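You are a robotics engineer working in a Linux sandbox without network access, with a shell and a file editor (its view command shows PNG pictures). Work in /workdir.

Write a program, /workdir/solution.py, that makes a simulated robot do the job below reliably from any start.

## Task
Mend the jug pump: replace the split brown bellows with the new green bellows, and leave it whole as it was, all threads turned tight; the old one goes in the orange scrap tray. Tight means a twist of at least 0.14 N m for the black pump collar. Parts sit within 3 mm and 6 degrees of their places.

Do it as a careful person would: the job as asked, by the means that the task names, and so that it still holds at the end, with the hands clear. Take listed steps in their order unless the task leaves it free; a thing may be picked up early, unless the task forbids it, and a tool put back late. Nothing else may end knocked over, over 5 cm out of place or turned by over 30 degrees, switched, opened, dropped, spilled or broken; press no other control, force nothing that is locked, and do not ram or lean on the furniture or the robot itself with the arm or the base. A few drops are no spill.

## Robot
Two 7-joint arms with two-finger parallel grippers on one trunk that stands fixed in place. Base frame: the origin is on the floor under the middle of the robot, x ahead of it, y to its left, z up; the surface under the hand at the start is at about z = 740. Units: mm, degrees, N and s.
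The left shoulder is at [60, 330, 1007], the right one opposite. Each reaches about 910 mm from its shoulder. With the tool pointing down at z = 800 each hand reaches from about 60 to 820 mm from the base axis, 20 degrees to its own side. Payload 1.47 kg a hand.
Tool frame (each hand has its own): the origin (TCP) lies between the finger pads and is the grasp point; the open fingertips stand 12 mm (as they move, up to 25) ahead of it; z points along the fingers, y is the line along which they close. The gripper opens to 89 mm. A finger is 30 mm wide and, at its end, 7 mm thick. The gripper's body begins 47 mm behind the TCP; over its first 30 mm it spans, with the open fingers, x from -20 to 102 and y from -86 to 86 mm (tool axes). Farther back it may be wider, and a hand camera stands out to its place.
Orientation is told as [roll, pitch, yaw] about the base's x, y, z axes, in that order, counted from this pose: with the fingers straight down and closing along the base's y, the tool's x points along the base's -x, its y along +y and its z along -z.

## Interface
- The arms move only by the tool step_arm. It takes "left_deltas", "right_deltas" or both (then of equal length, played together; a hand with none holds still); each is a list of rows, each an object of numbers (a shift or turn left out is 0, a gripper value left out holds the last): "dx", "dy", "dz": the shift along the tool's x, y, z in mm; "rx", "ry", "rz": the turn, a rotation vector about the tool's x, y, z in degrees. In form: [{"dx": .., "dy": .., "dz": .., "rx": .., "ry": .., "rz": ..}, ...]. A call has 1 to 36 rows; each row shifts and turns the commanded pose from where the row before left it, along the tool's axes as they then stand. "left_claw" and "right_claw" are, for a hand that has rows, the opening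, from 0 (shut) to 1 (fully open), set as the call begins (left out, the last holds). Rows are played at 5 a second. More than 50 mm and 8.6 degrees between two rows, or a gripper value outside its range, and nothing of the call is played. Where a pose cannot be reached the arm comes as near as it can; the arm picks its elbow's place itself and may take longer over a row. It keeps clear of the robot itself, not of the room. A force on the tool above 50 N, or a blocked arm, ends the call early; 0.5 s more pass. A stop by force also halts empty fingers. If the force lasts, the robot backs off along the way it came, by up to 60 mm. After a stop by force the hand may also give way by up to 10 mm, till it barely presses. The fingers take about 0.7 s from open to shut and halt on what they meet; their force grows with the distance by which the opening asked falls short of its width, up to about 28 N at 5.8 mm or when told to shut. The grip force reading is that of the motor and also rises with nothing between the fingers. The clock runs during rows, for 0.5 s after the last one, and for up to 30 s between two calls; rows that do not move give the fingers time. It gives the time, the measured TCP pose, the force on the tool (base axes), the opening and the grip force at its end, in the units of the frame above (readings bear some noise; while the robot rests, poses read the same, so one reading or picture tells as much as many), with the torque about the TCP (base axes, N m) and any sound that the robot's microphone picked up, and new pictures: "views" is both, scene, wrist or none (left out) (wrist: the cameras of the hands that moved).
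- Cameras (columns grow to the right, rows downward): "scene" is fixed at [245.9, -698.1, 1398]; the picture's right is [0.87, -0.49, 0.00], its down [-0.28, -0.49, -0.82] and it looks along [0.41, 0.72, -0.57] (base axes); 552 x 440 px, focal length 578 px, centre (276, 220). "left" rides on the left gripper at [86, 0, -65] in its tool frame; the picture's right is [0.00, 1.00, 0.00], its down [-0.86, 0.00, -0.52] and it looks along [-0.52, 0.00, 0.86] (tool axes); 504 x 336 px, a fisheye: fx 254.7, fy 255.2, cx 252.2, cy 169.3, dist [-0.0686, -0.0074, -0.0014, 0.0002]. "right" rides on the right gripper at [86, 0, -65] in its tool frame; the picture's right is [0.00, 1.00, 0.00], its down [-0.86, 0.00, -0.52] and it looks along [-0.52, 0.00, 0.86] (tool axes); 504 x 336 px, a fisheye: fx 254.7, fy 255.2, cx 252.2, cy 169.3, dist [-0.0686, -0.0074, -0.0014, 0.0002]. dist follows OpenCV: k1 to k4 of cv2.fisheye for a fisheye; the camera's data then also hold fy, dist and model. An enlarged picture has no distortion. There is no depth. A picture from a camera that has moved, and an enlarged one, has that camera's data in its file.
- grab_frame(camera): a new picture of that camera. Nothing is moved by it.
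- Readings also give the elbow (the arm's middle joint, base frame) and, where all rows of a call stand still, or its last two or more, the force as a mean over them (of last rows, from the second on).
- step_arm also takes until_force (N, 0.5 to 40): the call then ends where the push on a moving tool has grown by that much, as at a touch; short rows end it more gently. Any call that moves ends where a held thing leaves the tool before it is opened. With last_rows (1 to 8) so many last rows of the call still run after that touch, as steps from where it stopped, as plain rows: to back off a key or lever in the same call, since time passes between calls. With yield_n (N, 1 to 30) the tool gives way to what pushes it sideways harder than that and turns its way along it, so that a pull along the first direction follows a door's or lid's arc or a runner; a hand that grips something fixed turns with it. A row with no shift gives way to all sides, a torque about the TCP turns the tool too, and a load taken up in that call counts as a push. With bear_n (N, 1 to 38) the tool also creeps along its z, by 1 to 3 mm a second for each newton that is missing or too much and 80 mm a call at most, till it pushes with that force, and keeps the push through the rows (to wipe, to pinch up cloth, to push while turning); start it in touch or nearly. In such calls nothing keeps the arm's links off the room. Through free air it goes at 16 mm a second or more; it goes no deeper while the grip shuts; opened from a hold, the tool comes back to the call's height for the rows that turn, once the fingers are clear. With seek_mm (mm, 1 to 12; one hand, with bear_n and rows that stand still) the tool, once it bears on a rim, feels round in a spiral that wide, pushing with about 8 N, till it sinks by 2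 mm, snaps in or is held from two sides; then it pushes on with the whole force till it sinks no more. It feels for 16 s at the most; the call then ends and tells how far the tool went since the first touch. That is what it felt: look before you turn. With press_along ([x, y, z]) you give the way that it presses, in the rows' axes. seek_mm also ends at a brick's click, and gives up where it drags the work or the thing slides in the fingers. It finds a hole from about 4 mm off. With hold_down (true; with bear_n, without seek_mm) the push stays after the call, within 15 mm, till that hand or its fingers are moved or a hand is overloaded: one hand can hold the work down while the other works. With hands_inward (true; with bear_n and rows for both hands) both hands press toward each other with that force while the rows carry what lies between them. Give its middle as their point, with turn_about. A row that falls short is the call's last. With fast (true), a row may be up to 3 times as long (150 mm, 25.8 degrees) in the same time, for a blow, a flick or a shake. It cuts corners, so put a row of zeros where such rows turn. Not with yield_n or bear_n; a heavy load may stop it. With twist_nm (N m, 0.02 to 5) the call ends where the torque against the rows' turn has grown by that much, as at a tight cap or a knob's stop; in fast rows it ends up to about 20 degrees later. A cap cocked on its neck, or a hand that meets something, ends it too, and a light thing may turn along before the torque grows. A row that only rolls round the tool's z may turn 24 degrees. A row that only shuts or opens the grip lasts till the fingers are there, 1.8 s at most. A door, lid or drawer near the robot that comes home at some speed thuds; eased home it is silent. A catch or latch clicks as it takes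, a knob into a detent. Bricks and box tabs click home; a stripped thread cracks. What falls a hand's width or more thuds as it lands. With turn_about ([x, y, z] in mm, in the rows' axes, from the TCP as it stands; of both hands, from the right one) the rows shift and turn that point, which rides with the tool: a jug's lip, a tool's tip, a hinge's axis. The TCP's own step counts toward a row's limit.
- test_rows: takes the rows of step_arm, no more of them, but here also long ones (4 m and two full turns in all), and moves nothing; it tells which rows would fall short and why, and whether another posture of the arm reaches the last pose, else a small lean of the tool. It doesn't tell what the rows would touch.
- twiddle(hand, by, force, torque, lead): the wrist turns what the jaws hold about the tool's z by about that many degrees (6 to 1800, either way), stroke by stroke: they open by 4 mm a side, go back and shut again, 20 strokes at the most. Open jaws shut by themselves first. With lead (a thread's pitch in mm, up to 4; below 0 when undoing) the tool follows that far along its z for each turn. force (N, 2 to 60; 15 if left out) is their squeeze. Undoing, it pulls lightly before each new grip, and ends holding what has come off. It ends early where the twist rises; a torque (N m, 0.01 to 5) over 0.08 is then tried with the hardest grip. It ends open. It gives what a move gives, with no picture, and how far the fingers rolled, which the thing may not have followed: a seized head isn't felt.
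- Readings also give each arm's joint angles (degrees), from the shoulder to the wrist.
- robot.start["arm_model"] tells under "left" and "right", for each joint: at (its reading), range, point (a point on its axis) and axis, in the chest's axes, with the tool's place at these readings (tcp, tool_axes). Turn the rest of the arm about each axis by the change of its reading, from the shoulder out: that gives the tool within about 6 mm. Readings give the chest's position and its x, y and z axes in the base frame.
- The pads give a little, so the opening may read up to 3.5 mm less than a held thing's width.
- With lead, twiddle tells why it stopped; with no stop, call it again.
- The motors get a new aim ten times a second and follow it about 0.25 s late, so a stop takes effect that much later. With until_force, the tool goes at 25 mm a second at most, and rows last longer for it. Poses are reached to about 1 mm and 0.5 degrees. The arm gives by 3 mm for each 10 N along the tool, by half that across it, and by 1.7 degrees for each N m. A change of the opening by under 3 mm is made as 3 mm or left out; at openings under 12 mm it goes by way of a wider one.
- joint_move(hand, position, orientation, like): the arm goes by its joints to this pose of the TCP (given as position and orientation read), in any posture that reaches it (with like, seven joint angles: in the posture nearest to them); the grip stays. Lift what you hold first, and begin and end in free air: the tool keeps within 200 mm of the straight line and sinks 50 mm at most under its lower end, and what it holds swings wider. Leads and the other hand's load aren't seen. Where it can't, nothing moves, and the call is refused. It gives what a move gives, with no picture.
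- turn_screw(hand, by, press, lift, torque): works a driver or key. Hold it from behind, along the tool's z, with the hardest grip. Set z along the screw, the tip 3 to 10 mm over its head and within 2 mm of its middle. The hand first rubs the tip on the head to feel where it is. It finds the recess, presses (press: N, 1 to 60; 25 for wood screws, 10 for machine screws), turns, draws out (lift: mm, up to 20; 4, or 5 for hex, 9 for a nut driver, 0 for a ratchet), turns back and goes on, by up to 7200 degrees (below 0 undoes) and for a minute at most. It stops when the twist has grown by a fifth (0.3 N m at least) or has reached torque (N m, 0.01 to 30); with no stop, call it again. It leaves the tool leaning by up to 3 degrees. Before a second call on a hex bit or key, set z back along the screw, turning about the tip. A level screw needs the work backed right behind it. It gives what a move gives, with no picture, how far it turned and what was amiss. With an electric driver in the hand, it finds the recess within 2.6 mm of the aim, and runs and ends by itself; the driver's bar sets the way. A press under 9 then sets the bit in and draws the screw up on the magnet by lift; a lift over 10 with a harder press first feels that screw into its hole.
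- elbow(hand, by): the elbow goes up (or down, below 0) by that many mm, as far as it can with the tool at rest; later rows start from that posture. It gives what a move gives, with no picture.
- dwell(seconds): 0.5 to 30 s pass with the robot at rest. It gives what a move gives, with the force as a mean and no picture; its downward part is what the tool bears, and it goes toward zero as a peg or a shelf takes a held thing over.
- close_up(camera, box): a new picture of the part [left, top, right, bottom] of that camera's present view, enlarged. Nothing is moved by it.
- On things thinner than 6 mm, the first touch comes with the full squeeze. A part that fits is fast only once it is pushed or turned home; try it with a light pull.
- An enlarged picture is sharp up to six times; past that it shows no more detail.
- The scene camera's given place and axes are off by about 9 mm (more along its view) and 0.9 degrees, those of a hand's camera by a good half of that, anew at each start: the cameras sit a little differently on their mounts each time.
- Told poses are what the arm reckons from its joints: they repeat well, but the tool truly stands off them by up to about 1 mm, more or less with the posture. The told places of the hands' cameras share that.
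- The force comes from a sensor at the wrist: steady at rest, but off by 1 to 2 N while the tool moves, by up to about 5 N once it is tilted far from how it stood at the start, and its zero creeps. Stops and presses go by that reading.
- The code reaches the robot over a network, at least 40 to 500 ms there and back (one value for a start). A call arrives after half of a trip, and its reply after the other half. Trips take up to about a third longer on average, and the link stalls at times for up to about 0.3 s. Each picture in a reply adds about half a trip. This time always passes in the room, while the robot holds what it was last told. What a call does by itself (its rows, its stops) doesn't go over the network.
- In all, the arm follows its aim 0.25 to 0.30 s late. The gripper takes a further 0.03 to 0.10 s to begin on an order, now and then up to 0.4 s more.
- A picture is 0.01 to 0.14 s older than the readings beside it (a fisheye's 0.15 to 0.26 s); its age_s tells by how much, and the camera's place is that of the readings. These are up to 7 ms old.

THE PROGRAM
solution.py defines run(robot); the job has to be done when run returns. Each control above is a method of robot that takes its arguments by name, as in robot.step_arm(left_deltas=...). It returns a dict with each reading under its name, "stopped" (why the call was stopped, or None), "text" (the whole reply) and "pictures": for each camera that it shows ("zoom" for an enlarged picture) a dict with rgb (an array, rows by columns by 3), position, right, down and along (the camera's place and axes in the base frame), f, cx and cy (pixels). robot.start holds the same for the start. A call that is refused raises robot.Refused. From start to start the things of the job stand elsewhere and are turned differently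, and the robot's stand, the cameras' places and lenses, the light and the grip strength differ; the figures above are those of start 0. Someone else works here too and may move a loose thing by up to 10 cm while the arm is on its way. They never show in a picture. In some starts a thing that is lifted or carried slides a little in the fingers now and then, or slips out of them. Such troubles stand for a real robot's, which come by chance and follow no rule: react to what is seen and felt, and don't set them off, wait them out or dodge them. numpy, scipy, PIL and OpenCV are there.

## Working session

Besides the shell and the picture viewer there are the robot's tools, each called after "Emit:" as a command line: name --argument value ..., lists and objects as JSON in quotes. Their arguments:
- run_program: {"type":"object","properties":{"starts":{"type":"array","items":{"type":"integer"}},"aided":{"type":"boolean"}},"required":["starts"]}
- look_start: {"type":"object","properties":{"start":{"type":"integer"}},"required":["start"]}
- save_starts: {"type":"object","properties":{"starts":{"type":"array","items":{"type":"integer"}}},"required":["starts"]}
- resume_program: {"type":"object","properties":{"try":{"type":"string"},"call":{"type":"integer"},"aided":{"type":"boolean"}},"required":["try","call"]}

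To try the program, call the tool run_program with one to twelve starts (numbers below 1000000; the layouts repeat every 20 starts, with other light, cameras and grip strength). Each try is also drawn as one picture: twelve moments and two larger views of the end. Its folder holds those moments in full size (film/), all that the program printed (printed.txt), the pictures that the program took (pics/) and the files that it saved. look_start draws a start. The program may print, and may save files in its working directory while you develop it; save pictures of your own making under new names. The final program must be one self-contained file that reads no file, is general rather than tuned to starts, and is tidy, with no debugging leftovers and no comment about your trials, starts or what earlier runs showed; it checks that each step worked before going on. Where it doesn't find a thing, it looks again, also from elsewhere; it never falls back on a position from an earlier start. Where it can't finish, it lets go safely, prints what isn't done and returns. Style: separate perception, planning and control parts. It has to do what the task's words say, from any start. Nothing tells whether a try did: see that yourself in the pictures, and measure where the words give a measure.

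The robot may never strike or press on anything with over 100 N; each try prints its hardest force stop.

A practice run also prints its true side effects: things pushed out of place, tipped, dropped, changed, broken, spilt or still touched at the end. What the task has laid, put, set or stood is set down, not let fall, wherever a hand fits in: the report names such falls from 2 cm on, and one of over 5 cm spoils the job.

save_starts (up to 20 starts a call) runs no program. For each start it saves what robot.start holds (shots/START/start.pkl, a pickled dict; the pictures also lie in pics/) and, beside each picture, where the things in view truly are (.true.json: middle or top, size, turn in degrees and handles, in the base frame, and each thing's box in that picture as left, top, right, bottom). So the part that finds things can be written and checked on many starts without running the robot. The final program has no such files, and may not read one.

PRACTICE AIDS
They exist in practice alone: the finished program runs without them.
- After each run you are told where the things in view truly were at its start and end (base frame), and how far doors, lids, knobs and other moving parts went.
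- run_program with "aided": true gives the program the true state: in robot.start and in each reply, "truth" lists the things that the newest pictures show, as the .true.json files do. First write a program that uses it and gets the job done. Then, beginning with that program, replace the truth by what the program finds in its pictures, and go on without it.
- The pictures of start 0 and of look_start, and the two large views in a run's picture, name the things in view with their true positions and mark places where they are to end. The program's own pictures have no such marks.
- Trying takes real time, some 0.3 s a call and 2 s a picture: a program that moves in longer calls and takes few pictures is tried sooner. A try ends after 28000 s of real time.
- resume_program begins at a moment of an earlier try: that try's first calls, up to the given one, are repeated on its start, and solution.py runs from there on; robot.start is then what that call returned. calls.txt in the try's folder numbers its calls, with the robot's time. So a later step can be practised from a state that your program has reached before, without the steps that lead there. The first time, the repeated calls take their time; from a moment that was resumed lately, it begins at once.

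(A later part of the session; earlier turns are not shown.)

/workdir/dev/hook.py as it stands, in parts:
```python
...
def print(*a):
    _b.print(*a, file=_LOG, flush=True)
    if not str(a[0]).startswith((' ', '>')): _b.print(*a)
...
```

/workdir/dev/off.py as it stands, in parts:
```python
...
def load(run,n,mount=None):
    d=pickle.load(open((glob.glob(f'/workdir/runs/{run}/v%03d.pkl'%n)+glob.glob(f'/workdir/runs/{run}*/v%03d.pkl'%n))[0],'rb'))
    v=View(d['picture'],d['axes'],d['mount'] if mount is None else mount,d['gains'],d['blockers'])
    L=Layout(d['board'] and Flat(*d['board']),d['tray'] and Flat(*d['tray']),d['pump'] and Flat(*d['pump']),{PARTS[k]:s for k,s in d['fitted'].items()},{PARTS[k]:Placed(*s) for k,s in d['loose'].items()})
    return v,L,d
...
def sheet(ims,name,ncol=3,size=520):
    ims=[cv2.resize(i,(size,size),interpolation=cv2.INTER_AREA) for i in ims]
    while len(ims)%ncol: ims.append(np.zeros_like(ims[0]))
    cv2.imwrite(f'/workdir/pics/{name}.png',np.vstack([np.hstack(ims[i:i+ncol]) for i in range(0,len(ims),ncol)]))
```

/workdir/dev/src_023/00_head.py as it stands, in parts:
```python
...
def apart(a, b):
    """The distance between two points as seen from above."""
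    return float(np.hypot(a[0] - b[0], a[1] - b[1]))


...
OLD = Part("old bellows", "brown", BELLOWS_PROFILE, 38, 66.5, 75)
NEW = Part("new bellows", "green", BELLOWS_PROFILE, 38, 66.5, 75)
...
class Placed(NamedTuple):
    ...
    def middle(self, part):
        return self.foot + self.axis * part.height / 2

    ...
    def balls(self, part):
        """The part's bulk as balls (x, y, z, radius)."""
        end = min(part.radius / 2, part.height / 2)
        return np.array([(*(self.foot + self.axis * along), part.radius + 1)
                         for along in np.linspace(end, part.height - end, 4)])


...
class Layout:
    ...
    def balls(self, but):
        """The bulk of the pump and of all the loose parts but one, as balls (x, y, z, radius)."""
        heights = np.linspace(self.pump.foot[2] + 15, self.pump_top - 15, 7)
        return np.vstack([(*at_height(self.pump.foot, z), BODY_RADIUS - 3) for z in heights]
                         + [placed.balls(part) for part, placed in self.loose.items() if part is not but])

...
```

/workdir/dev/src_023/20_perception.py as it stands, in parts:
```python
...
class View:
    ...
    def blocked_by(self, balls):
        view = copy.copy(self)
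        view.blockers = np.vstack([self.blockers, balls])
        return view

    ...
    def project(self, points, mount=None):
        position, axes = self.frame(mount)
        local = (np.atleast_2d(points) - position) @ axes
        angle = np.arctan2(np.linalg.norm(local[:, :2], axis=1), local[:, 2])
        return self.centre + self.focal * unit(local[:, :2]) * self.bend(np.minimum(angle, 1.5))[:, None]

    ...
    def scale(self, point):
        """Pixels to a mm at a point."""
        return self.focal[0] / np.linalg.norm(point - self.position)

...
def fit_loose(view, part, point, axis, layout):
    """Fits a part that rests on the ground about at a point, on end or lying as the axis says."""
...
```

```bash
cd /workdir/dev; sed -n 1,360p src/40_control.py
```

```text
# ======================================================================================
# Control
# ======================================================================================

STILL = {"dx": 0.0}
TIGHT = 0.32        # N m: well over the 0.14 asked, so that the collar is at its stop
NUDGES = [np.zeros(3)] + [1.3 * heading(way) for way in (0, 180, 60, 240, 120, 300)]


def row_toward(point, axes, pose):
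    values = np.r_[(pose.point - point) @ axes, spin_of(axes.T @ pose.axes)]
    return dict(zip(("dx", "dy", "dz", "rx", "ry", "rz"), map(float, values)))


class Hand:
    """Moves one hand, and keeps track of its aim, its load and its camera."""

    def __init__(self, robot, readings, name):
        self.robot, self.readings, self.name = robot, readings, name
        self.arm = Arm(robot.start, name)
        self.gains = colour_gains(robot.start["pictures"][name]["rgb"])
        self.mount = np.zeros(6)
        self.part = self.held = None        # the load, and where it sits in the tool's axes
        self.unsure = False                 # whether the load has failed to go where it should
        self.hold = None                    # how it holds the pump
        self.astray = False                 # whether a move has failed, so that its posture may be odd
        self.aim = self.pose_near(self.arm.outward(self.point) + self.arm.mirror * self.joints[6])

    def reading(self, what):
        return np.array(self.readings[f"{self.name}_{what}"], float)

    point = property(lambda self: self.reading("position"))
    joints = property(lambda self: self.reading("joint angles"))
    width = property(lambda self: float(self.reading("grip_width")))
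    lift = property(lambda self: float(self.reading("wrist_force")[2]))
    twist = property(lambda self: float(self.reading("torque")[2]))

    @property
    def axes(self):
        return Rotation.from_euler("xyz", self.reading("orientation"), degrees=True).as_matrix() @ TOOL_DOWN

    @property
    def pose(self):
        return self.pose_near(self.aim.side)

    def pose_near(self, side):
        x, y, z = self.axes.T
        return Pose(self.point, side + wrap(bearing(y) + 90 - side), float(np.degrees(np.arctan2(x[2], -z[2]))))

    def bulk_at(self, pose):
        balls = hand_balls(pose.point, pose.axes, self.width)
        return np.vstack([balls, self.held.carried(pose).balls(self.part)]) if self.part else balls

    def call(self, control, **arguments):
        try:
            self.readings.update(control(**arguments))
        except self.robot.Refused as refusal:
            self.astray = True
            raise Setback(f"the {self.name} arm refused a move ({refusal})") from refusal

    def play(self, rows, **options):
        """Plays rows, and tells whether they were stopped early."""
        self.call(self.robot.step_arm, **{f"{self.name}_deltas": rows}, **options)
        return bool(self.readings["stopped"])

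    def check_load(self):
        if self.part and self.width < self.part.width - 8:
            part, self.part = self.part, None
            raise Setback(f"the {part.name} slipped out of the fingers")

    def go(self, goal, step=40.0, turn=8.0, **guards):
        """Goes straight to a pose, and tells whether a guard ended the move before it."""
        start = self.aim
        line = np.r_[goal.point - start.point, goal.side - start.side, goal.lean - start.lean]
        count = int(np.ceil(max(np.linalg.norm(line[:3]) / step, np.abs(line[3:]).sum() / turn) - 0.01))
        way = [start.toward(goal, share) for share in np.linspace(0, 1, count + 1)]
        for first in range(0, count, 36):
            stretch = way[first:first + 37]
            stopped = self.play([row_toward(a.point, a.axes, b) for a, b in zip(stretch, stretch[1:])], **guards)
            self.aim = stretch[-1]
            if stopped:
                now = self.pose_near((stretch[0].side + stretch[-1].side) / 2)
                gone = np.r_[now.point - start.point, now.side - start.side, now.lean - start.lean]
                self.aim = now if "twist_nm" in guards else start.toward(goal, gone @ line / (line @ line))
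            self.check_load()
            if stopped and guards:
                return True
            if stopped or np.linalg.norm(self.point - self.aim.point) > 15:
                self.aim, self.astray = self.pose, True
                raise Setback(f"the {self.name} hand didn't get through")
        return False

    def trim(self, **options):
        """Takes up what the free hand stands off its aim, and lets it come to rest."""
        self.play([row_toward(self.point, self.axes, self.aim), STILL], **options)
        self.check_load()

    def open_to(self, width):
        self.play([STILL] * 2, **{f"{self.name}_claw": min(width / FULL_OPENING, 1.0)})

    def shut(self):
        self.play([STILL] * 3, **{f"{self.name}_claw": 0.0})

    def swing(self, postures, goal):
        """Goes by the joints, from posture to posture; the last one stands for the goal."""
        for count, joints in enumerate(postures, 1):
            point, axes = (goal.point, goal.axes) if count == len(postures) else self.arm.forward(joints)[:2]
            with warnings.catch_warnings():
                warnings.simplefilter("ignore")
                angles = Rotation.from_matrix(axes @ TOOL_DOWN).as_euler("xyz", degrees=True)
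            self.call(self.robot.joint_move, hand=self.name, position=point.tolist(),
                      orientation=angles.tolist(), like=joints.tolist())
            if self.readings["stopped"]:
                self.astray = True
                self.check_load()
                raise Setback(f"the {self.name} arm didn't get through")
        self.aim, self.astray = goal, False
        self.check_load()

    def swing_to(self, goal):
        """Goes by the joints to a high pose, in the elbow-up posture."""
        posture = self.arm.posture(goal)
        if posture is None:
            raise Setback(f"the {self.name} arm doesn't reach so far")
        self.swing(self.arm.swing(self.joints, posture), goal)


class Cell:
    """The robot at its table: gets its hands about, looks, and keeps the layout up to date."""

    def __init__(self, robot):
        self.readings = dict(robot.start)
        self.hands = {name: Hand(robot, self.readings, name) for name in ("left", "right")}
        self.layout = Layout(fitted={part: part.seat for part in (OLD, HEAD, COLLAR)})
        self.seen = set()       # what the last picture showed
        self.studied = None     # where the pump stood when its spout was last made out
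        self.planner = Planner({name: hand.arm for name, hand in self.hands.items()}, self.layout)

    def other(self, hand):
        return self.hands[self.planner.other(hand.name)]

    def free_hands(self):
        """The hands that don't hold the pump, the one nearest to it first."""
        hands = [hand for hand in self.hands.values() if not hand.hold]
        return sorted(hands, key=lambda hand: apart(hand.point, self.layout.pump.foot)) if self.layout.pump else hands

    def pump_side_hand(self):
        return min(self.hands.values(), key=lambda hand: apart(hand.arm.shoulder, self.layout.pump.foot))

    def loaded_hand(self):
        return next((hand for hand in self.hands.values() if hand.part), None)

    def others(self, hand):
        """The bulk of the other arm, as it will stand while this hand works."""
        other = self.other(hand)
        return other.arm.bulk(other.joints, other.width) if other.hold else self.planner.resting_balls(other.name)

    # ---- getting about ----

    def travel(self, hand, goal):
        if not self.other(hand).hold:
            self.rest(self.other(hand))
        self.follow(hand, goal)

    def follow(self, hand, goal):
        """Goes over the things to a pose; a leaning hand does so by the joints, lest its wrist flip."""
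        try:
            if (hand.aim.leans or goal.leans) and not hand.aim.is_near(goal, 15):
                self.cross(hand, hand.arm.overhead(hand.aim))
                hand.swing_to(hand.arm.overhead(goal))
            self.cross(hand, goal)
        finally:
            if hand.astray:
                self.planner.barred.append((hand.name, goal))

    def cross(self, hand, goal):
        for pose in self.planner.route(hand.aim, goal, hand.bulk_at, self.others(hand)):
            sinking = pose.point[2] < hand.aim.point[2] - 1
            hand.go(pose, step=18 if sinking else 30 if hand.part else 45)

    def rest(self, hand):
        if np.linalg.norm(hand.aim.point - hand.arm.rest.point) > 1:
            self.follow(hand, hand.arm.rest)

    # ---- looking ----

    def view(self, hand):
        """Takes a picture with a hand's camera."""
        hand.trim(views="wrist")
        other = self.other(hand)
        blockers = [finger_balls(hand.point, hand.axes, hand.width) + (0, 0, 0, 3),
                    hand.arm.column_balls(), other.arm.bulk(other.joints, other.width)]
        if hand.part:
            blockers.append(hand.held.carried(hand.pose).balls(hand.part))
        return View(self.readings["pictures"][hand.name], hand.axes, hand.mount, hand.gains, np.vstack(blockers))

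    def look(self, hand):
        """Takes a picture, and takes note of the load and of the things that it shows."""
        view = self.view(hand)
        if hand.part:
            hand.held = find_held(view, hand.part, hand.pose, hand.held)
        self.take_note(view)
        return view

    def take_note(self, view):
        layout = self.layout
        tray, foot, self.seen = find_tray(view, layout.board), find_pump(view, layout), {"board"}
        if tray:
            layout.tray = tray
            self.seen.add("tray")
        if foot is not None:
            layout.pump = Flat(foot, layout.pump.facing if layout.pump else 0.0)
            self.seen.add("pump")
        for part in layout.loose if layout.pump else ():
            placed = follow_part(view, part, layout)
            if placed:
                layout.loose[part] = placed
                self.seen.add(part)

    def confirm(self, thing, view):
        """Where the last look shows a part, or whether it shows another thing; if not, searches for it."""
        if thing in self.layout.fitted:
            found = "pump" in self.seen and find_fitted(view, thing, self.layout)
        else:
            found = thing in self.seen and self.layout.loose.get(thing, True)
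        if not found:
            self.search(thing, view)
        return found

    def search(self, thing, *views):
        """Looks for the pump, the tray or a part: in these views, then from one place after another."""
        for view in itertools.chain(views, self.lookouts()):
            self.take_note(view)
            if self.pick_out(thing, view) if thing in PARTS else thing in self.seen:
                return
        raise Unfinished(f"the {getattr(thing, 'name', thing)} isn't to be seen")

    def pick_out(self, part, view):
        """Notes where a view shows a part, loose or on the pump; False if it doesn't show it."""
        layout = self.layout
        loose = find_part(view, part, layout)
        fitted = not loose and "pump" in self.seen and find_fitted(view, part, layout)
        if loose:
            layout.forget(part)
            layout.loose[part] = loose
        elif fitted:
            layout.forget(part)
            layout.fitted[part] = fitted.foot[2] - layout.pump.foot[2]
        return bool(loose or fitted)

    def lookouts(self):
        """Goes from one high place over the table to the next, and gives the view from each."""
        for turn, sideways in ((130, 100), (-60, 100), (40, 220), (-120, 0)):
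            for hand in self.free_hands():
                middle = self.layout.board.foot if self.layout.board else np.array([450.0, 0, 0])
                point = hand.arm.within_reach(at_height(middle + (-60, sideways * hand.arm.mirror, 0), 1060))
                self.travel(hand, Pose(point, hand.arm.outward(point) - hand.arm.mirror * turn))
                yield self.view(hand)

    def survey(self):
        """Finds the board, the pump, the tray and the new bellows."""
        views = [self.view(hand) for hand in self.hands.values()]
        for hand in self.hands.values():
            hand.swing_to(hand.arm.rest)
        layout, lookouts = self.layout, self.lookouts()
        while True:
            layout.board = layout.board or find_board(views)
            for view in views if layout.board else ():
                self.take_note(view)
                placed = layout.pump and NEW not in layout.loose and find_part(view, NEW, layout)
                if placed:
                    layout.loose[NEW] = placed
            if layout.pump and layout.tray and layout.loose:
                return
            views = views[-1:] + [next(lookouts, None)]
            if views[-1] is None:
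                raise Unfinished("the pump, the tray or the new bellows isn't to be seen")

    def study_pump(self, hand):
        """Looks at the pump from all round, which also tells how the hand's camera is mounted."""
        layout = self.layout
        for _ in range(3):
            views = []
            for turn, height in ((-125, 110), (-40, 45), (45, 110), (130, 45)):
                point = hand.arm.within_reach(at_height(layout.pump.foot, layout.pump_top + height))
                self.travel(hand, Pose(point, hand.arm.outward(point) + turn))
                views.append(self.look(hand))
            fit = fit_pump(views, layout.pump.foot, layout.fitted, (16, 8, 4, 2, 1.5), calibrate=True)
            facing, clearness = find_spout(views, fit.placed.foot, layout.fitted)
            if fit.support > 0.6 and clearness > 1:
                hand.mount = fit.mount
                self.take_note(views[-1])
                layout.pump, self.studied = Flat(layout.on_ground(fit.placed.foot), facing), fit.placed.foot
                return
        raise Unfinished("the pump can't be made out")


class Porter:
    """Takes parts up and sets them down."""

    def __init__(self, cell):
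        self.cell, self.layout, self.planner = cell, cell.layout, cell.planner

    def best_hand(self, part, choose):
        """The hand with the best choice of pose, or the one nearest to a part, and that pose."""
        foot = self.layout.whereabouts(part).foot
        choices = {hand: choose(hand.name, self.cell.others(hand)) for hand in self.cell.free_hands()}
        hand = max(choices, key=lambda hand: choices[hand].score - apart(hand.point, foot) / 60)
        return hand, choices[hand].pose if choices[hand].score > -np.inf else None

    def examine(self, part):
        """Looks at a fallen part from near, where its outline tells which end is which."""
        placed = self.layout.whereabouts(part)
        hand, pose = self.best_hand(part, lambda name, others: self.planner.across(name, part, placed, others))
        if pose:
            self.cell.travel(hand, pose)
            self.cell.search(part, self.cell.look(hand))

    def take(self, part, place):
        """Takes a part up; where it isn't as expected, only notes how it is."""
        cell, layout = self.cell, self.layout
        if not layout.whereabouts(part).stands:
            self.examine(part)
        expected = layout.whereabouts(part)
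        hand, pose = self.best_hand(part, lambda name, others: self.planner.fetch(name, part, place, others))
        if not pose and place != "board" and layout.neighbours(part):
            self.take(layout.neighbours(part)[0], "board")
            return
        if not pose:
            cell.search(part)
            raise Setback(f"no hand has room to take the {part.name}")
        cell.travel(hand, pose.shifted(UP * (HOVER + 35)))
        placed = cell.confirm(part, cell.look(hand))
        if placed and apart(placed.foot, expected.foot) < 12 and placed.axis @ expected.axis > 0.97:
            turned = wrap(bearing(placed.axis) - bearing(expected.axis)) if placed.lies else 0.0
            self.close_in(hand, part, grip_pose(part, placed, pose.side + turned, pose.lean), placed.top(part))
            self.grip(hand, part)
            self.lift(hand, part, placed)

    def close_in(self, hand, part, pose, top):
        """Lowers the open fingers round a part, from just over the top of what stands there."""
        hand.open_to(part.width + FINGER_PLAY)
        hand.go(pose.raised_to(top + fingertip_lead(hand.width) + 10))
        hand.trim()
        if hand.go(pose, step=5, until_force=5):
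            raise Setback(f"the fingers met something beside the {part.name}")

    def grip(self, hand, part):
        hand.shut()
        if not part.width - 4 < hand.width < 2 * part.radius + 4:
            raise Setback(f"the fingers didn't get hold of the {part.name}")

    def lift(self, hand, part, placed):
        """Lifts a gripped part clear of where it was."""
        on_pump, held = part in self.layout.fitted, placed.within(hand.pose)
        hand.part, hand.held, hand.unsure = part, held._replace(foot=held.foot * (1, 0, 1)), False
        self.layout.forget(part)
        depth = self.layout.pump_top - placed.foot[2] if on_pump else 0.0
        if hand.go(hand.aim.shifted(UP * (depth + HOVER)), step=5, until_force=15):
```

```bash
cd /workdir/dev; sed -n 360,700p src/40_control.py
```

```text
        if hand.go(hand.aim.shifted(UP * (depth + HOVER)), step=5, until_force=15):
            raise Setback(f"the {part.name} sticks")

    def spot(self, hand, place):
        if place == "board":
            return self.planner.free_spot(hand.name, hand.part, hand.held, self.cell.others(hand), hand.point)
        return self.planner.fixed_spot(hand.part, place)

    def approach(self, hand, place):
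        """Carries the load over a place and looks: the pose that sets it down and its depth
        under the rim there, or None if things aren't as expected."""
        cell, layout, part = self.cell, self.layout, hand.part
        expected = self.spot(hand, place)
        depth = {"pump": layout.pump_top, "tray": BOARD_Z + TRAY_SIZE[2], "board": BOARD_Z}[place] - expected[2]
        planned = self.planner.release(hand.name, part, hand.held, expected, cell.others(hand), (place,), hand.aim.side).pose
        if not planned:
            raise Setback(f"there is no room to bring the {part.name} to the {place}")
        aside = heading(planned.side) * (-40 if place == "pump" else 0)
        cell.travel(hand, planned.shifted(aside + UP * (depth + HOVER)))
        base = (layout.outermost or place) if place == "pump" else place
        if not cell.confirm(base, cell.look(hand)):
            return None
        spot = self.spot(hand, place)
        pose = resting_pose(part, hand.held, spot, planned.side)
        return (pose, depth) if apart(spot, expected) < 10 and abs(pose.lean - planned.lean) < 6 else None

    def put(self, hand, place):
        """Sets the load down, on the board if it sits badly in the fingers, and sees that it stays."""
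        cell, layout, part = self.cell, self.layout, hand.part
        place = place if sits_well(part, hand.held) and not hand.unsure else "board"
        way = self.approach(hand, place)
        if not way:
            return
        self.lower(hand, *way, place)
        placed, hand.part = hand.held.carried(way[0]), None
        if place == "pump":
            layout.fitted[part] = placed.foot[2] - layout.pump.foot[2]
        else:
            layout.loose[part] = placed
        self.let_go(hand, part, layout.pump_top if place == "pump" else placed.top(part))
        placed = (cell.search if hand.unsure else cell.confirm)(part, cell.look(hand))
        if placed and (part, place) == (HEAD, "pump") and apart(placed.foot, layout.pump.foot) > 3:
            self.take(part, place)

    def lower(self, hand, pose, depth, place):
        """Lowers the load from over a rim till it rests at a pose, feeling about where it catches.

        A collar that has got as far as the pump's neck is left there, as its thread may hold.
        """
        threads = (hand.part, place) == (COLLAR, "pump")
        tolerance = 4.5 if threads else 9 if place == "pump" else 15
        hand.go(pose.shifted(UP * (depth + HOVER - 8)))
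        for nudge in NUDGES:
            hand.go(pose.shifted(nudge).raised_to(hand.aim.point[2]))
            hand.trim()
            if not hand.go(pose.shifted(nudge - UP * 16), step=3, until_force=3):
                break
            if hand.point[2] - pose.point[2] < (18 if threads and nudge is NUDGES[-1] else tolerance):
                return
            hand.go(hand.aim.shifted(UP * 4))
        hand.unsure = True
        raise Setback(f"the {hand.part.name} didn't come to rest")

    def let_go(self, hand, part, top):
        hand.open_to(part.width + FINGER_PLAY)
        hand.go(hand.aim.raised_to(top + HOVER + 35), step=20)
        hand.open_to(FULL_OPENING)

    def unload(self):
        """Sets any load on the board or, failing that, on whatever is under it."""
        hand = self.cell.loaded_hand()
        for _ in range(4):
            with contextlib.suppress(Setback, Unfinished):
                if hand and hand.part:
                    self.put(hand, "board")
        if hand and hand.part:
            hand.go(hand.aim.raised_to(TABLE_Z + 15), step=5, until_force=3)
            part, hand.part = hand.part, None
            self.let_go(hand, part, hand.aim.point[2])


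class Fitter:
    """Holds the pump with one hand, and turns its collar with the other."""

    def __init__(self, cell, porter):
        self.cell, self.porter, self.layout, self.planner = cell, porter, cell.layout, cell.planner
        self.failed_holds = 0       # in a row; each makes it try a less likely one

    @property
    def holder(self):
        return next((hand for hand in self.cell.hands.values() if hand.hold), None)

    def choose_hold(self):
        """The next way to hold the pump; while it is still shut, it is turned if there are too few."""
        cell, layout, planner = self.cell, self.layout, self.planner
        if apart(layout.pump.foot, cell.studied) > 12:
            cell.study_pump(cell.pump_side_hand())
            self.failed_holds = 0
        holds = planner.holds()
        turn = planner.handy_turn() if layout.tight and len(holds) < self.failed_holds + 3 else 0.0
        if turn:
            self.turn_pump(turn)
            holds, self.failed_holds = planner.holds(), 0
        if not holds:
            raise Unfinished("no hand has room to hold the pump")
        return holds[self.failed_holds % len(holds)]

    def turn_pump(self, turn):
        """Turns the whole pump where it stands, by its tight collar."""
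        hand = self.cell.pump_side_hand()
        self.take_collar(hand, hand.arm.outward(self.layout.pump.foot) - turn / 2)
        hand.go(hand.aim._replace(side=hand.aim.side + turn).shifted(UP * 0.5), turn=4, twist_nm=0.15)
        self.porter.let_go(hand, COLLAR, self.layout.pump_top)
        self.cell.study_pump(hand)

    def hold_pump(self):
        cell, layout, planner = self.cell, self.layout, self.planner
        hold, planned = self.choose_hold(), layout.pump.foot
        hand = cell.hands[hold.holder]
        for each in cell.hands.values():
            cell.rest(each)
        hand.hold, self.failed_holds = hold, self.failed_holds + 1
        hand.swing(planner.swing_in(hand.name, hold.high), planner.hold_pose(hold.side, HOLD_STANDOFF, HOLD_ENTRY))
        for height in (HOLD_LOOKOUT, HOLD_HEIGHT):
            hand.go(planner.hold_pose(hold.side, HOLD_STANDOFF, height), step=25)
            cell.look(hand)
            room = planner.room(hand.bulk_at(planner.hold_pose(hold.side, HOLD_STANDOFF)), ("pump",))
            if "pump" not in cell.seen or apart(layout.pump.foot, planned) > 12 or room < 0:
                raise Setback("the way to the pump isn't as planned")
        hand.go(planner.hold_pose(hold.side), step=10)
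        hand.trim()
        hand.shut()
        if abs(hand.width - BODY_WIDTH) > 4:
            raise Setback("the fingers didn't get hold of the pump")
        self.failed_holds = 0

    def release_pump(self):
        hand = self.holder
        if not hand:
            return
        self.cell.rest(self.cell.other(hand))
        if hand.aim.lean > MOST_LEAN:
            hand.open_to(FULL_OPENING)
            if hand.aim.point[2] < BOARD_Z + HOLD_HEIGHT + 5:
                hand.go(hand.aim.shifted(heading(hand.aim.side) * (HOLD_SETBACK - HOLD_STANDOFF)), step=15)
            hand.go(hand.aim.raised_to(BOARD_Z + HOLD_ENTRY), step=30)
        way_back = self.planner.swing_in(hand.name, hand.joints)[-2::-1]
        hand.swing([*way_back, hand.arm.posture(hand.arm.rest)], hand.arm.rest)
        hand.hold = None

    def gauge_collar(self, hand):
        """Looks at the collar, and corrects its reckoned height where that is clearly off."""
        placed = self.cell.confirm(COLLAR, self.cell.look(hand))
        if not placed:
            raise Setback("the collar wasn't seen on the pump")
        error = placed.foot[2] - self.layout.seat(COLLAR)[2]
        if abs(error) > 3.5:
            self.layout.fitted[COLLAR] += error

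    def collar_pose(self, side):
        return Pose(self.layout.seat(COLLAR) + UP * COLLAR.grip, side)

    def take_collar(self, hand, side):
        self.cell.travel(hand, self.collar_pose(side).raised_to(self.layout.pump_top + HOVER + 20))
        self.gauge_collar(hand)
        self.porter.close_in(hand, COLLAR, self.collar_pose(side), self.layout.pump_top)
        self.porter.grip(hand, COLLAR)

    def take_both(self, turn):
        """Holds the pump, and takes its collar with the other hand, so far turned from the holder's side."""
        if not self.holder:
            self.hold_pump()
        hand = self.cell.other(self.holder)
        self.take_collar(hand, hand.arm.wound(self.collar_pose(self.holder.hold.side)).side + turn)
        return hand

    def regrip(self, hand, side):
        """Lets go of the collar, turns back to a side, and takes it again at its new height."""
        hand.open_to(COLLAR.width + 14)
        hand.go(self.collar_pose(side), turn=20)
        hand.trim()
        self.porter.grip(hand, COLLAR)

    def turn(self, hand, side, strain, **options):
        """Turns the collar to a side, following its thread with a strain (mm, upward) on it."""
        start = hand.aim.side
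        z = self.collar_pose(side).point[2] + (side - start) * THREAD_PITCH / 360
        stopped = hand.go(hand.aim._replace(side=side).raised_to(z + strain), **options)
        self.layout.fitted[COLLAR] += (hand.aim.side - start) * THREAD_PITCH / 360
        return stopped

    def unscrew(self):
        """Undoes the collar, with a light pull after each stroke, and lifts it off."""
        hand = self.take_both(-STROKE / 2)
        first, self.layout.tight = hand.aim.side, False
        for _ in range(16):
            seated = self.layout.fitted[COLLAR] < COLLAR.seat + 0.5
            jammed = self.turn(hand, first + STROKE, 0.6, twist_nm=0.7 if seated else 0.35)
            if self.comes_off(hand, 9 if jammed else 4):
                self.porter.lift(hand, COLLAR, Placed(hand.point - UP * COLLAR.grip))
                return
            self.regrip(hand, first)
        raise Setback("the collar doesn't come off")

    def comes_off(self, hand, pull):
        """Whether the collar follows the hand upward with less than this pull (N)."""
        start, slack = hand.aim, hand.lift
        for rise in np.arange(2, 11, 2):
            hand.go(start.shifted(UP * rise))
            if slack - hand.lift > pull:
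                hand.go(start)
                return False
        return True

    def screw_tight(self):
        """Runs the collar down by strokes, and by single degrees once it bears."""
        hand, fitted = self.take_both(STROKE / 2), self.layout.fitted
        first, last, careful = hand.aim.side, hand.aim.side - STROKE, 2
        while hand.twist < TIGHT and fitted[COLLAR] > COLLAR.seat - 4:
            if hand.aim.side < last + 1:
                self.regrip(hand, first)
            elif careful:
                self.turn(hand, hand.aim.side - 1, -0.4)
                careful = 5 if hand.twist > 0.1 else careful - 1
            elif self.turn(hand, last, -0.4, turn=5, twist_nm=0.14) or hand.twist > 0.1:
                careful = 5
        twist, fitted[COLLAR] = hand.twist, max(fitted[COLLAR], COLLAR.seat)
        self.porter.let_go(hand, COLLAR, self.layout.pump_top)
        self.gauge_collar(hand)
        self.layout.tight = twist >= TIGHT and fitted[COLLAR] < COLLAR.seat + 2.5
        if not self.layout.tight:
            self.unscrew()
            hand.unsure = True
            raise Setback("the collar didn't run down its thread")


class Job:
    """Does whatever the layout calls for next, till the pump is mended."""

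    MOST_ACTIONS, MOST_SETBACKS = 90, 16

    def __init__(self, robot):
        self.cell = Cell(robot)
        self.layout = self.cell.layout
        self.porter = Porter(self.cell)
        self.fitter = Fitter(self.cell, self.porter)
        self.facing = None      # the way that the pump faced when it was found

    def pump_turned(self):
        """How far the pump has been turned, if that is worth undoing."""
        turned = 0.0 if self.facing is None else wrap(self.layout.pump.facing - self.facing)
        return turned if abs(turned) > 8 else 0.0

    def still_to_do(self):
        moves = moves_left(self.layout)
        steps = [f"bring the {part.name} to the {place}" for part, place in moves]
        steps += ["screw the collar tight"] * ((COLLAR, "pump") in moves or not self.layout.tight)
        return steps + ["turn the pump back"] * bool(self.pump_turned())

    def act(self):
        """Takes the next step; tells whether the job has been seen to be done."""
        cell, layout, porter = self.cell, self.layout, self.porter
        hand, (part, place) = cell.loaded_hand(), (moves_left(layout) or [(None, None)])[0]
        missing = [each for each in PARTS if layout.place_of(each) is None]
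        if not hand:
            self.fitter.release_pump()
        if self.facing is None:
            self.survey()
        elif hand:
            porter.put(hand, place if hand.part is part else "board")
        elif missing:
            cell.search(missing[0])
            if missing[0] in layout.loose:
                porter.examine(missing[0])
        elif part is COLLAR and part in layout.fitted:
            self.fitter.unscrew()
        elif part:
            porter.take(part, place)
        elif not layout.tight:
            self.fitter.screw_tight()
        elif self.pump_turned():
            self.fitter.turn_pump(-self.pump_turned())
        else:
            cell.search("tray")
            cell.search(OLD)
            return not moves_left(layout)
        return False

    def survey(self):
        self.cell.survey()
        for hand in self.cell.hands.values():
            self.cell.study_pump(hand)
        self.facing = self.layout.pump.facing

    def get_clear(self):
        """Raises the working hands, with their loads, and lets go of the pump."""
        for hand in self.cell.free_hands():
            if not hand.part:
                hand.open_to(hand.width + FINGER_PLAY)
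            if hand.point[2] < SWING_Z - 60:
                hand.go(hand.aim.raised_to(min(hand.aim.point[2] + 100, SWING_Z)), step=20)
            if not hand.part:
                hand.open_to(FULL_OPENING)
        self.fitter.release_pump()
        for hand in self.cell.hands.values():
            if hand.astray:
                hand.swing_to(hand.arm.rest)

    def mend(self):
        setbacks, in_trouble = 0, False
        for _ in range(self.MOST_ACTIONS):
            try:
                if in_trouble:
                    self.get_clear()
                    in_trouble = False
                if self.act():
                    return
            except Setback as setback:
                print(f"Setback: {setback}.")
                setbacks, in_trouble = setbacks + 1, True
                if setbacks == self.MOST_SETBACKS:
                    break
        raise Unfinished("it has been tried too often")

    def do(self):
        try:
            self.mend()
            print("The pump is mended, and the old bellows is in the tray.")
        except Unfinished as reason:
            for step in (self.get_clear, self.porter.unload):
                with contextlib.suppress(Setback):
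                    step()
            print(f"Stopped, as {reason}. Not done: {'; '.join(self.still_to_do()) or 'the last check'}.")
        for hand in self.cell.free_hands():
            with contextlib.suppress(Setback):
                self.cell.rest(hand)


def run(robot):
    Job(robot).do()
```

```bash
cd /workdir/dev; cat t7.py; cat off.py; cat hook.py; ls /workdir; ls /workdir/runs 2>/dev/null | tail -30
```

```text
exec(open('off.py').read())
K={NEW:'new green bellows',OLD:'split brown bellows'}
S=[]
for f in sorted(glob.glob('/workdir/runs/02[0-3]_start*/v*.pkl')+glob.glob('/workdir/runs/018_start4/v*.pkl')):
    run,n=f.split('/')[-2],int(f[-7:-4])
    if n<11: continue
    v,L,d=load(run,n)
    for part in (NEW,OLD):
        t=d['truth'].get(K[part])
        if not t or d['part']==part.name or part not in L.loose or t['centre'][2]>790: continue
        c=np.array(t['centre'],float); dist=np.linalg.norm(v.position-c)
        if dist>215 or apart(L.loose[part].middle(part),c)>15: continue
        vb=v.blocked_by(L.balls(part))
        if 60<t['tilt']<120:
            ax=L.loose[part].axis
            a,b=(fit_loose(vb,part,c,s*ax,L).support for s in (1,-1))
            e=v.position-c
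            print(run,n,part.name,'lying %.2f %.2f'%(a,b),'dist %.0f along %.0f'%(dist,e@ax),'lean %.0f'%d['pose'][2])
        elif part is NEW and apart(d['pose'][0],c)<10:
            S.append([fit_loose(vb,part,c,s*UP,L).support for s in (1,-1)]+[t['tilt']])
print(np.round(np.array(S)*100).T)
import pickle,json,time,sys,glob
exec(''.join(open(f'/workdir/dev/src/{n}.py').read() for n in ('00_head','20_perception','30_planning')))
np.set_printoptions(precision=1,suppress=True,linewidth=170)
PARTS={p.name:p for p in (COLLAR,HEAD,OLD,NEW)}
def load(run,n,mount=None):
    d=pickle.load(open((glob.glob(f'/workdir/runs/{run}/v%03d.pkl'%n)+glob.glob(f'/workdir/runs/{run}*/v%03d.pkl'%n))[0],'rb'))
    v=View(d['picture'],d['axes'],d['mount'] if mount is None else mount,d['gains'],d['blockers'])
    L=Layout(d['board'] and Flat(*d['board']),d['tray'] and Flat(*d['tray']),d['pump'] and Flat(*d['pump']),{PARTS[k]:s for k,s in d['fitted'].items()},{PARTS[k]:Placed(*s) for k,s in d['loose'].items()})
    return v,L,d
def draw(view,solids,placed,mag=4,half=None,reach=3,hidden=None):
    im=np.ascontiguousarray(np.clip(view.rgb*255*1.2,0,255).astype('u1')[...,::-1])
    im=cv2.resize(im,None,fx=mag,fy=mag,interpolation=cv2.INTER_CUBIC)
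    ax=axes_along(placed.axis); pts,nor,edges,tried=find_edges(view,solids,placed.foot,ax,reach,hidden)
    f=lambda p: tuple(int(round((v+.5)*mag-.5)) for v in np.clip(p,-9,999))
    allp=[]
    for s in solids:
        if s.colour:
            P=view.project(s.rim((view.position-placed.foot)@ax)[:,:3]@ax.T+placed.foot); allp.append(P)
            for p in P: cv2.circle(im,f(p),0,(255,0,255),-1)
    for p in view.project(pts@ax.T+placed.foot) if len(pts) else []: cv2.circle(im,f(p),1,(0,0,255),-1)
    for p in edges: cv2.circle(im,f(p),1,(0,255,255),-1)
    P=np.vstack(allp); c=(P.min(0)+P.max(0))/2*mag; h=int((half or (P.max(0)-P.min(0)).max()/2+12)*mag)
    im=cv2.copyMakeBorder(im,h,h,h,h,cv2.BORDER_CONSTANT); x,y=np.clip(c,0,np.array(im.shape[1::-1])-2*h).astype(int)
    return im[y:y+2*h,x:x+2*h]
def sheet(ims,name,ncol=3,size=520):
    ims=[cv2.resize(i,(size,size),interpolation=cv2.INTER_AREA) for i in ims]
    while len(ims)%ncol: ims.append(np.zeros_like(ims[0]))
    cv2.imwrite(f'/workdir/pics/{name}.png',np.vstack([np.hstack(ims[i:i+ncol]) for i in range(0,len(ims),ncol)]))


# ---------------- DEV HOOK ----------------
import pickle as _pk, time as _time, builtins as _b
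_LOG = open('log.txt', 'w')
def print(*a):
    _b.print(*a, file=_LOG, flush=True)
    if not str(a[0]).startswith((' ', '>')): _b.print(*a)
np.set_printoptions(precision=1, suppress=True, linewidth=200)
_N = [0]; _T = {}; _CALLS=[0]
_KEY = {'black pump collar': COLLAR, 'blue pump head': HEAD, 'new green bellows': NEW, 'split brown bellows': OLD}
def _truth(readings):
    T = {}
    for t in readings.get('truth') or []:
        if 'centre' in t: T[t['name']] = t
    return T
def _pump(T):
    b = T.get('white pump body')
    return None if b is None else np.array(b['centre'], float) - heading(b['yaw'] + 90) * 29
def _f(v): return '[' + ' '.join('%.1f' % x for x in np.ravel(v)) + ']'
_view = Cell.view
def view(self, hand):
    v = _view(self, hand); _N[0] += 1
    _T.clear(); _T.update(_truth(self.readings))
    _pk.dump(dict(picture=v.picture, axes=v.tool_axes, mount=v.mount, gains=hand.gains, blockers=v.blockers, truth=dict(_T), hand=hand.name,
                  pose=tuple(hand.pose), part=hand.part and hand.part.name, held=hand.part and tuple(hand.held), width=hand.width,
                  fitted={p.name: s for p, s in self.layout.fitted.items()}, pump=self.layout.pump and tuple(self.layout.pump),
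                  board=self.layout.board and tuple(self.layout.board), tray=self.layout.tray and tuple(self.layout.tray),
                  loose={p.name: tuple(q) for p, q in self.layout.loose.items()}), open('v%03d.pkl' % _N[0], 'wb'))
    return v
Cell.view = view
_look = Cell.look
def look(self, hand, *a, **k):
    t0 = _time.process_time(); v = _look(self, hand, *a, **k); L = self.layout
    o = ['  look', _N[0], 'c%d' % _CALLS[0], hand.name[0], _f(hand.point), '%.0f/%.0f' % (hand.pose.side, hand.pose.lean)]
    P = _pump(_T)
    if 'pump' in self.seen: o += ['pump', _f(L.pump.foot[:2] - (0 if P is None else P[:2]))]
    for name, part in _KEY.items():
        t = _T.get(name); c = np.array(t['centre']) if t else 0
        if part in self.seen and part in L.loose: o += [part.name[:3], _f(L.loose[part].middle(part) - c), '%.0f' % L.loose[part].tilt]
        if part is hand.part:
            w = hand.held.carried(hand.pose); o += ['HELD', part.name[:3], _f(hand.held.foot), 'tilt %.1f' % w.tilt]
            if t: o += ['err', _f((w.middle(part) - c) @ hand.axes), 'true tilt', t['tilt']]
    print(*o, '%.1fs' % (_time.process_time() - t0))
    return v
Cell.look = look
_study = Cell.study_pump
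def study(self, hand):
    _study(self, hand); P = _pump(_T)
    print(' studied', hand.name, 'mount', np.round(hand.mount, 2).tolist(), 'pump', _f(self.layout.pump.foot), self.layout.pump.facing,
          '' if P is None else 'true %s %s' % (_f(P), _T['white pump body']['yaw'] + 90))
Cell.study_pump = study
_play = Hand.play
def play(self, rows, **k):
    r = _play(self, rows, **k); _CALLS[0] += 1
    ex = [l for l in self.readings['text'].split('\n') if l and not l.startswith(('left_', 'right_', 'time', 'chest', 'stopped', 'picture'))]
    ex = [l for l in ex if 'joints allow' not in l]
    if r or any(w in self.readings['text'] for w in ('thud', 'crack', 'click', 'short', 'reach', 'sound')):
        print('   c%d' % _CALLS[0], self.name[0], _f(self.point), 'F', _f(self.reading('wrist_force')), 'Tz', self.twist, 'w', self.width, (self.readings['stopped'] or '').replace('the force on the tool changed by as much as was asked','TOUCH').replace('the torque grew by the amount asked','TWIST').split('; the commanded')[0][:150], '|', ' / '.join(ex)[:200])
    return r
Hand.play = play
_swing = Hand.swing
def swing(self, postures, goal):
    _swing(self, postures, goal); _CALLS[0] += len(postures)
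Hand.swing = swing

def _wrap(cls, name, after=None):
    f = getattr(cls, name)
    def g(self, *a, **k):
        cell = self if isinstance(self, Cell) else self.cell
        print('>', name, *[getattr(x, 'name', x) for x in a if not isinstance(x, (Pose, Placed, float, View))], 'c%d' % _CALLS[0], 't', cell.readings['time'])
        r = f(self, *a, **k)
        if after: after(self, cell, *a)
        return r
    setattr(cls, name, g)
def _held(self, cell):
    h = self.holder; print('  holder', h.name, 'side %.0f' % h.hold.side, 'facing %.0f' % cell.layout.pump.facing, 'q', _f(h.joints), 'w', h.width)
for c, n in ((Porter, 'take'), (Porter, 'examine'), (Porter, 'put'), (Fitter, 'unscrew'), (Fitter, 'screw_tight'), (Fitter, 'turn_pump'), (Cell, 'search')): _wrap(c, n)
_wrap(Fitter, 'hold_pump', _held)
_turn = Fitter.turn
def turn(self, hand, side, strain, **k):
    r = _turn(self, hand, side, strain, **k)
    print('   turn %.1f seat %.2f z %.1f Tz %.2f Fz %.1f' % (hand.aim.side, self.layout.fitted[COLLAR], hand.point[2] - 771.5, hand.twist, hand.lift), r, 'holder z', self.holder.point[2]); return r
Fitter.turn = turn
_conf = Cell.confirm
def confirm(self, thing, view):
    r = _conf(self, thing, view)
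    if thing in self.layout.fitted and r: print('   fitted', thing.name, _f(r.foot - self.layout.seat(thing)))
    return r
Cell.confirm = confirm
_po = Cell.pick_out
def pick_out(self, part, view):
    r = _po(self, part, view); t = _T.get({p: k for k, p in _KEY.items()}[part])
    w = self.layout.whereabouts(part) if r else None
    print('   pick_out v%d' % _N[0], part.name, r and (self.layout.place_of(part), _f(w.middle(part)), _f(w.axis)), 'true', t and (t['centre'], t['tilt'])); return r
Cell.pick_out = pick_out
__pycache__
dev
pics
runs
shots
solution.py
start0
021_start3
021_start38
021_start39
021_start4
021_start8
021_start9
022_start0
022_start1
022_start10
022_start11
022_start13
022_start14
022_start2
022_start3
022_start4
022_start5
022_start6
022_start7
023_start40
023_start41
023_start42
023_start43
023_start44
023_start45
023_start46
023_start47
023_start48
023_start49
023_start50
023_start51
```

```bash
cd /workdir/dev; cat > t8.py <<'E'
exec(open('off.py').read())
K={NEW:'new green bellows',OLD:'split brown bellows'}
ims=[];R=[]
for f in sorted(glob.glob('/workdir/runs/02[0-3]_start*/v*.pkl')+glob.glob('/workdir/runs/018_start4/v*.pkl')):
    run,n=f.split('/')[-2],int(f[-7:-4])
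    if n<11: continue
    d=pickle.load(open(f,'rb'))
    for part in (NEW,OLD):
        t=d['truth'].get(K[part])
        if not t or not 60<t['tilt']<120 or d['part']==part.name or part.name not in d['loose'] or t['centre'][2]>790: continue
        v,L,d=load(run,n)
        c=np.array(t['centre'],float); dist=np.linalg.norm(v.position-c)
        if dist>215 or apart(L.loose[part].middle(part),c)>15: continue
        vb=v.blocked_by(L.balls(part))
        ax=L.loose[part].axis
        fa,fb=(fit_loose(vb,part,c,s*ax,L) for s in (1,-1))
        e=v.position-c
        print(len(R),run,n,part.name,'lying %.2f %.2f'%(fa.support,fb.support),'dist %.0f along %.0f'%(dist,e@ax),'lean %.0f'%d['pose'][2])
        R.append((run,n,part.name))
        p=v.project(c)[0]; h=45*v.scale(c)
        M=np.array([[h/130,0,p[0]-h],[0,h/130,p[1]-h]])
        im=cv2.warpAffine(np.clip(v.rgb*255*1.3,0,255).astype('u1')[...,::-1],M,(260,260),flags=cv2.WARP_INVERSE_MAP|cv2.INTER_CUBIC)
        q=(v.project(c+ax*40)[0]-p+h)*130/h
        cv2.circle(im,tuple(int(x) for x in q),4,(0,0,255),-1)
        cv2.putText(im,'%d %.2f %.2f'%(len(R)-1,fa.support,fb.support),(3,15),0,.55,(255,255,255),2)
        ims.append(im)
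pickle.dump(R,open('lying.pkl','wb'))
sheet(ims,'ly',6,260)
E
python3 t8.py
```

```text
0 018_start4 14 new bellows lying 0.84 0.78 dist 143 along -61 lean -0
1 018_start4 15 new bellows lying 0.88 0.79 dist 167 along -60 lean -0
2 018_start4 23 new bellows lying 0.81 0.72 dist 179 along -14 lean 50
3 020_start21 26 new bellows lying 0.62 0.77 dist 166 along -1 lean 0
4 020_start21 27 new bellows lying 0.85 0.66 dist 126 along 16 lean -0
5 020_start21 30 new bellows lying 0.77 0.58 dist 167 along -6 lean -0
6 020_start21 31 new bellows lying 0.87 0.68 dist 131 along -5 lean -0
7 020_start21 32 new bellows lying 0.96 0.92 dist 121 along -81 lean -0
8 020_start21 33 new bellows lying 0.97 0.89 dist 157 along -79 lean 0
9 020_start21 34 new bellows lying 0.86 0.63 dist 167 along -6 lean 0
10 020_start21 35 new bellows lying 0.85 0.68 dist 166 along -20 lean 50
11 021_start11 26 new bellows lying 0.85 0.65 dist 170 along -14 lean -0
12 021_start11 27 new bellows lying 0.79 0.82 dist 132 along -7 lean -0
13 021_start11 28 new bellows lying 0.84 0.81 dist 124 along 2 lean 0
14 021_start11 29 new bellows lying 0.83 0.77 dist 149 along -1 lean 0
15 021_start11 30 new bellows lying 0.87 0.69 dist 171 along -0 lean 0
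16 021_start11 31 new bellows lying 0.84 0.86 dist 191 along -60 lean -0
17 021_start11 32 new bellows lying 1.00 1.00 dist 201 along -134 lean 0
18 021_start11 34 new bellows lying 0.83 0.64 dist 171 along -1 lean 0
19 021_start11 35 new bellows lying 0.79 0.65 dist 183 along -8 lean 50
20 021_start4 14 new bellows lying 0.83 0.73 dist 143 along -57 lean -0
21 021_start4 15 new bellows lying 0.87 0.79 dist 167 along -56 lean -0
22 021_start4 25 new bellows lying 0.80 0.68 dist 170 along -3 lean 0
23 021_start4 26 new bellows lying 0.88 0.64 dist 181 along -11 lean 50
24 022_start11 25 new bellows lying 0.70 0.81 dist 169 along 21 lean -0
25 022_start11 26 new bellows lying 0.86 0.69 dist 169 along 3 lean -0
26 022_start11 27 new bellows lying 0.90 0.90 dist 159 along 84 lean 0
27 022_start11 29 new bellows lying 0.96 0.96 dist 163 along 89 lean -4
28 022_start11 31 new bellows lying 0.80 0.73 dist 174 along 3 lean 50
29 022_start4 14 new bellows lying 0.75 0.84 dist 166 along -76 lean -0
30 022_start4 15 new bellows lying 0.87 0.85 dist 187 along -101 lean -0
31 022_start4 22 new bellows lying 0.80 0.75 dist 168 along -0 lean -0
32 022_start4 23 new bellows lying 0.83 0.64 dist 179 along -14 lean 50
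33 023_start44 14 new bellows lying 0.86 0.78 dist 166 along -68 lean -0
34 023_start44 15 new bellows lying 0.89 0.86 dist 187 along -73 lean -0
35 023_start44 22 new bellows lying 0.86 0.65 dist 172 along -0 lean 0
36 023_start44 23 new bellows lying 0.89 0.67 dist 182 along -12 lean 50
```

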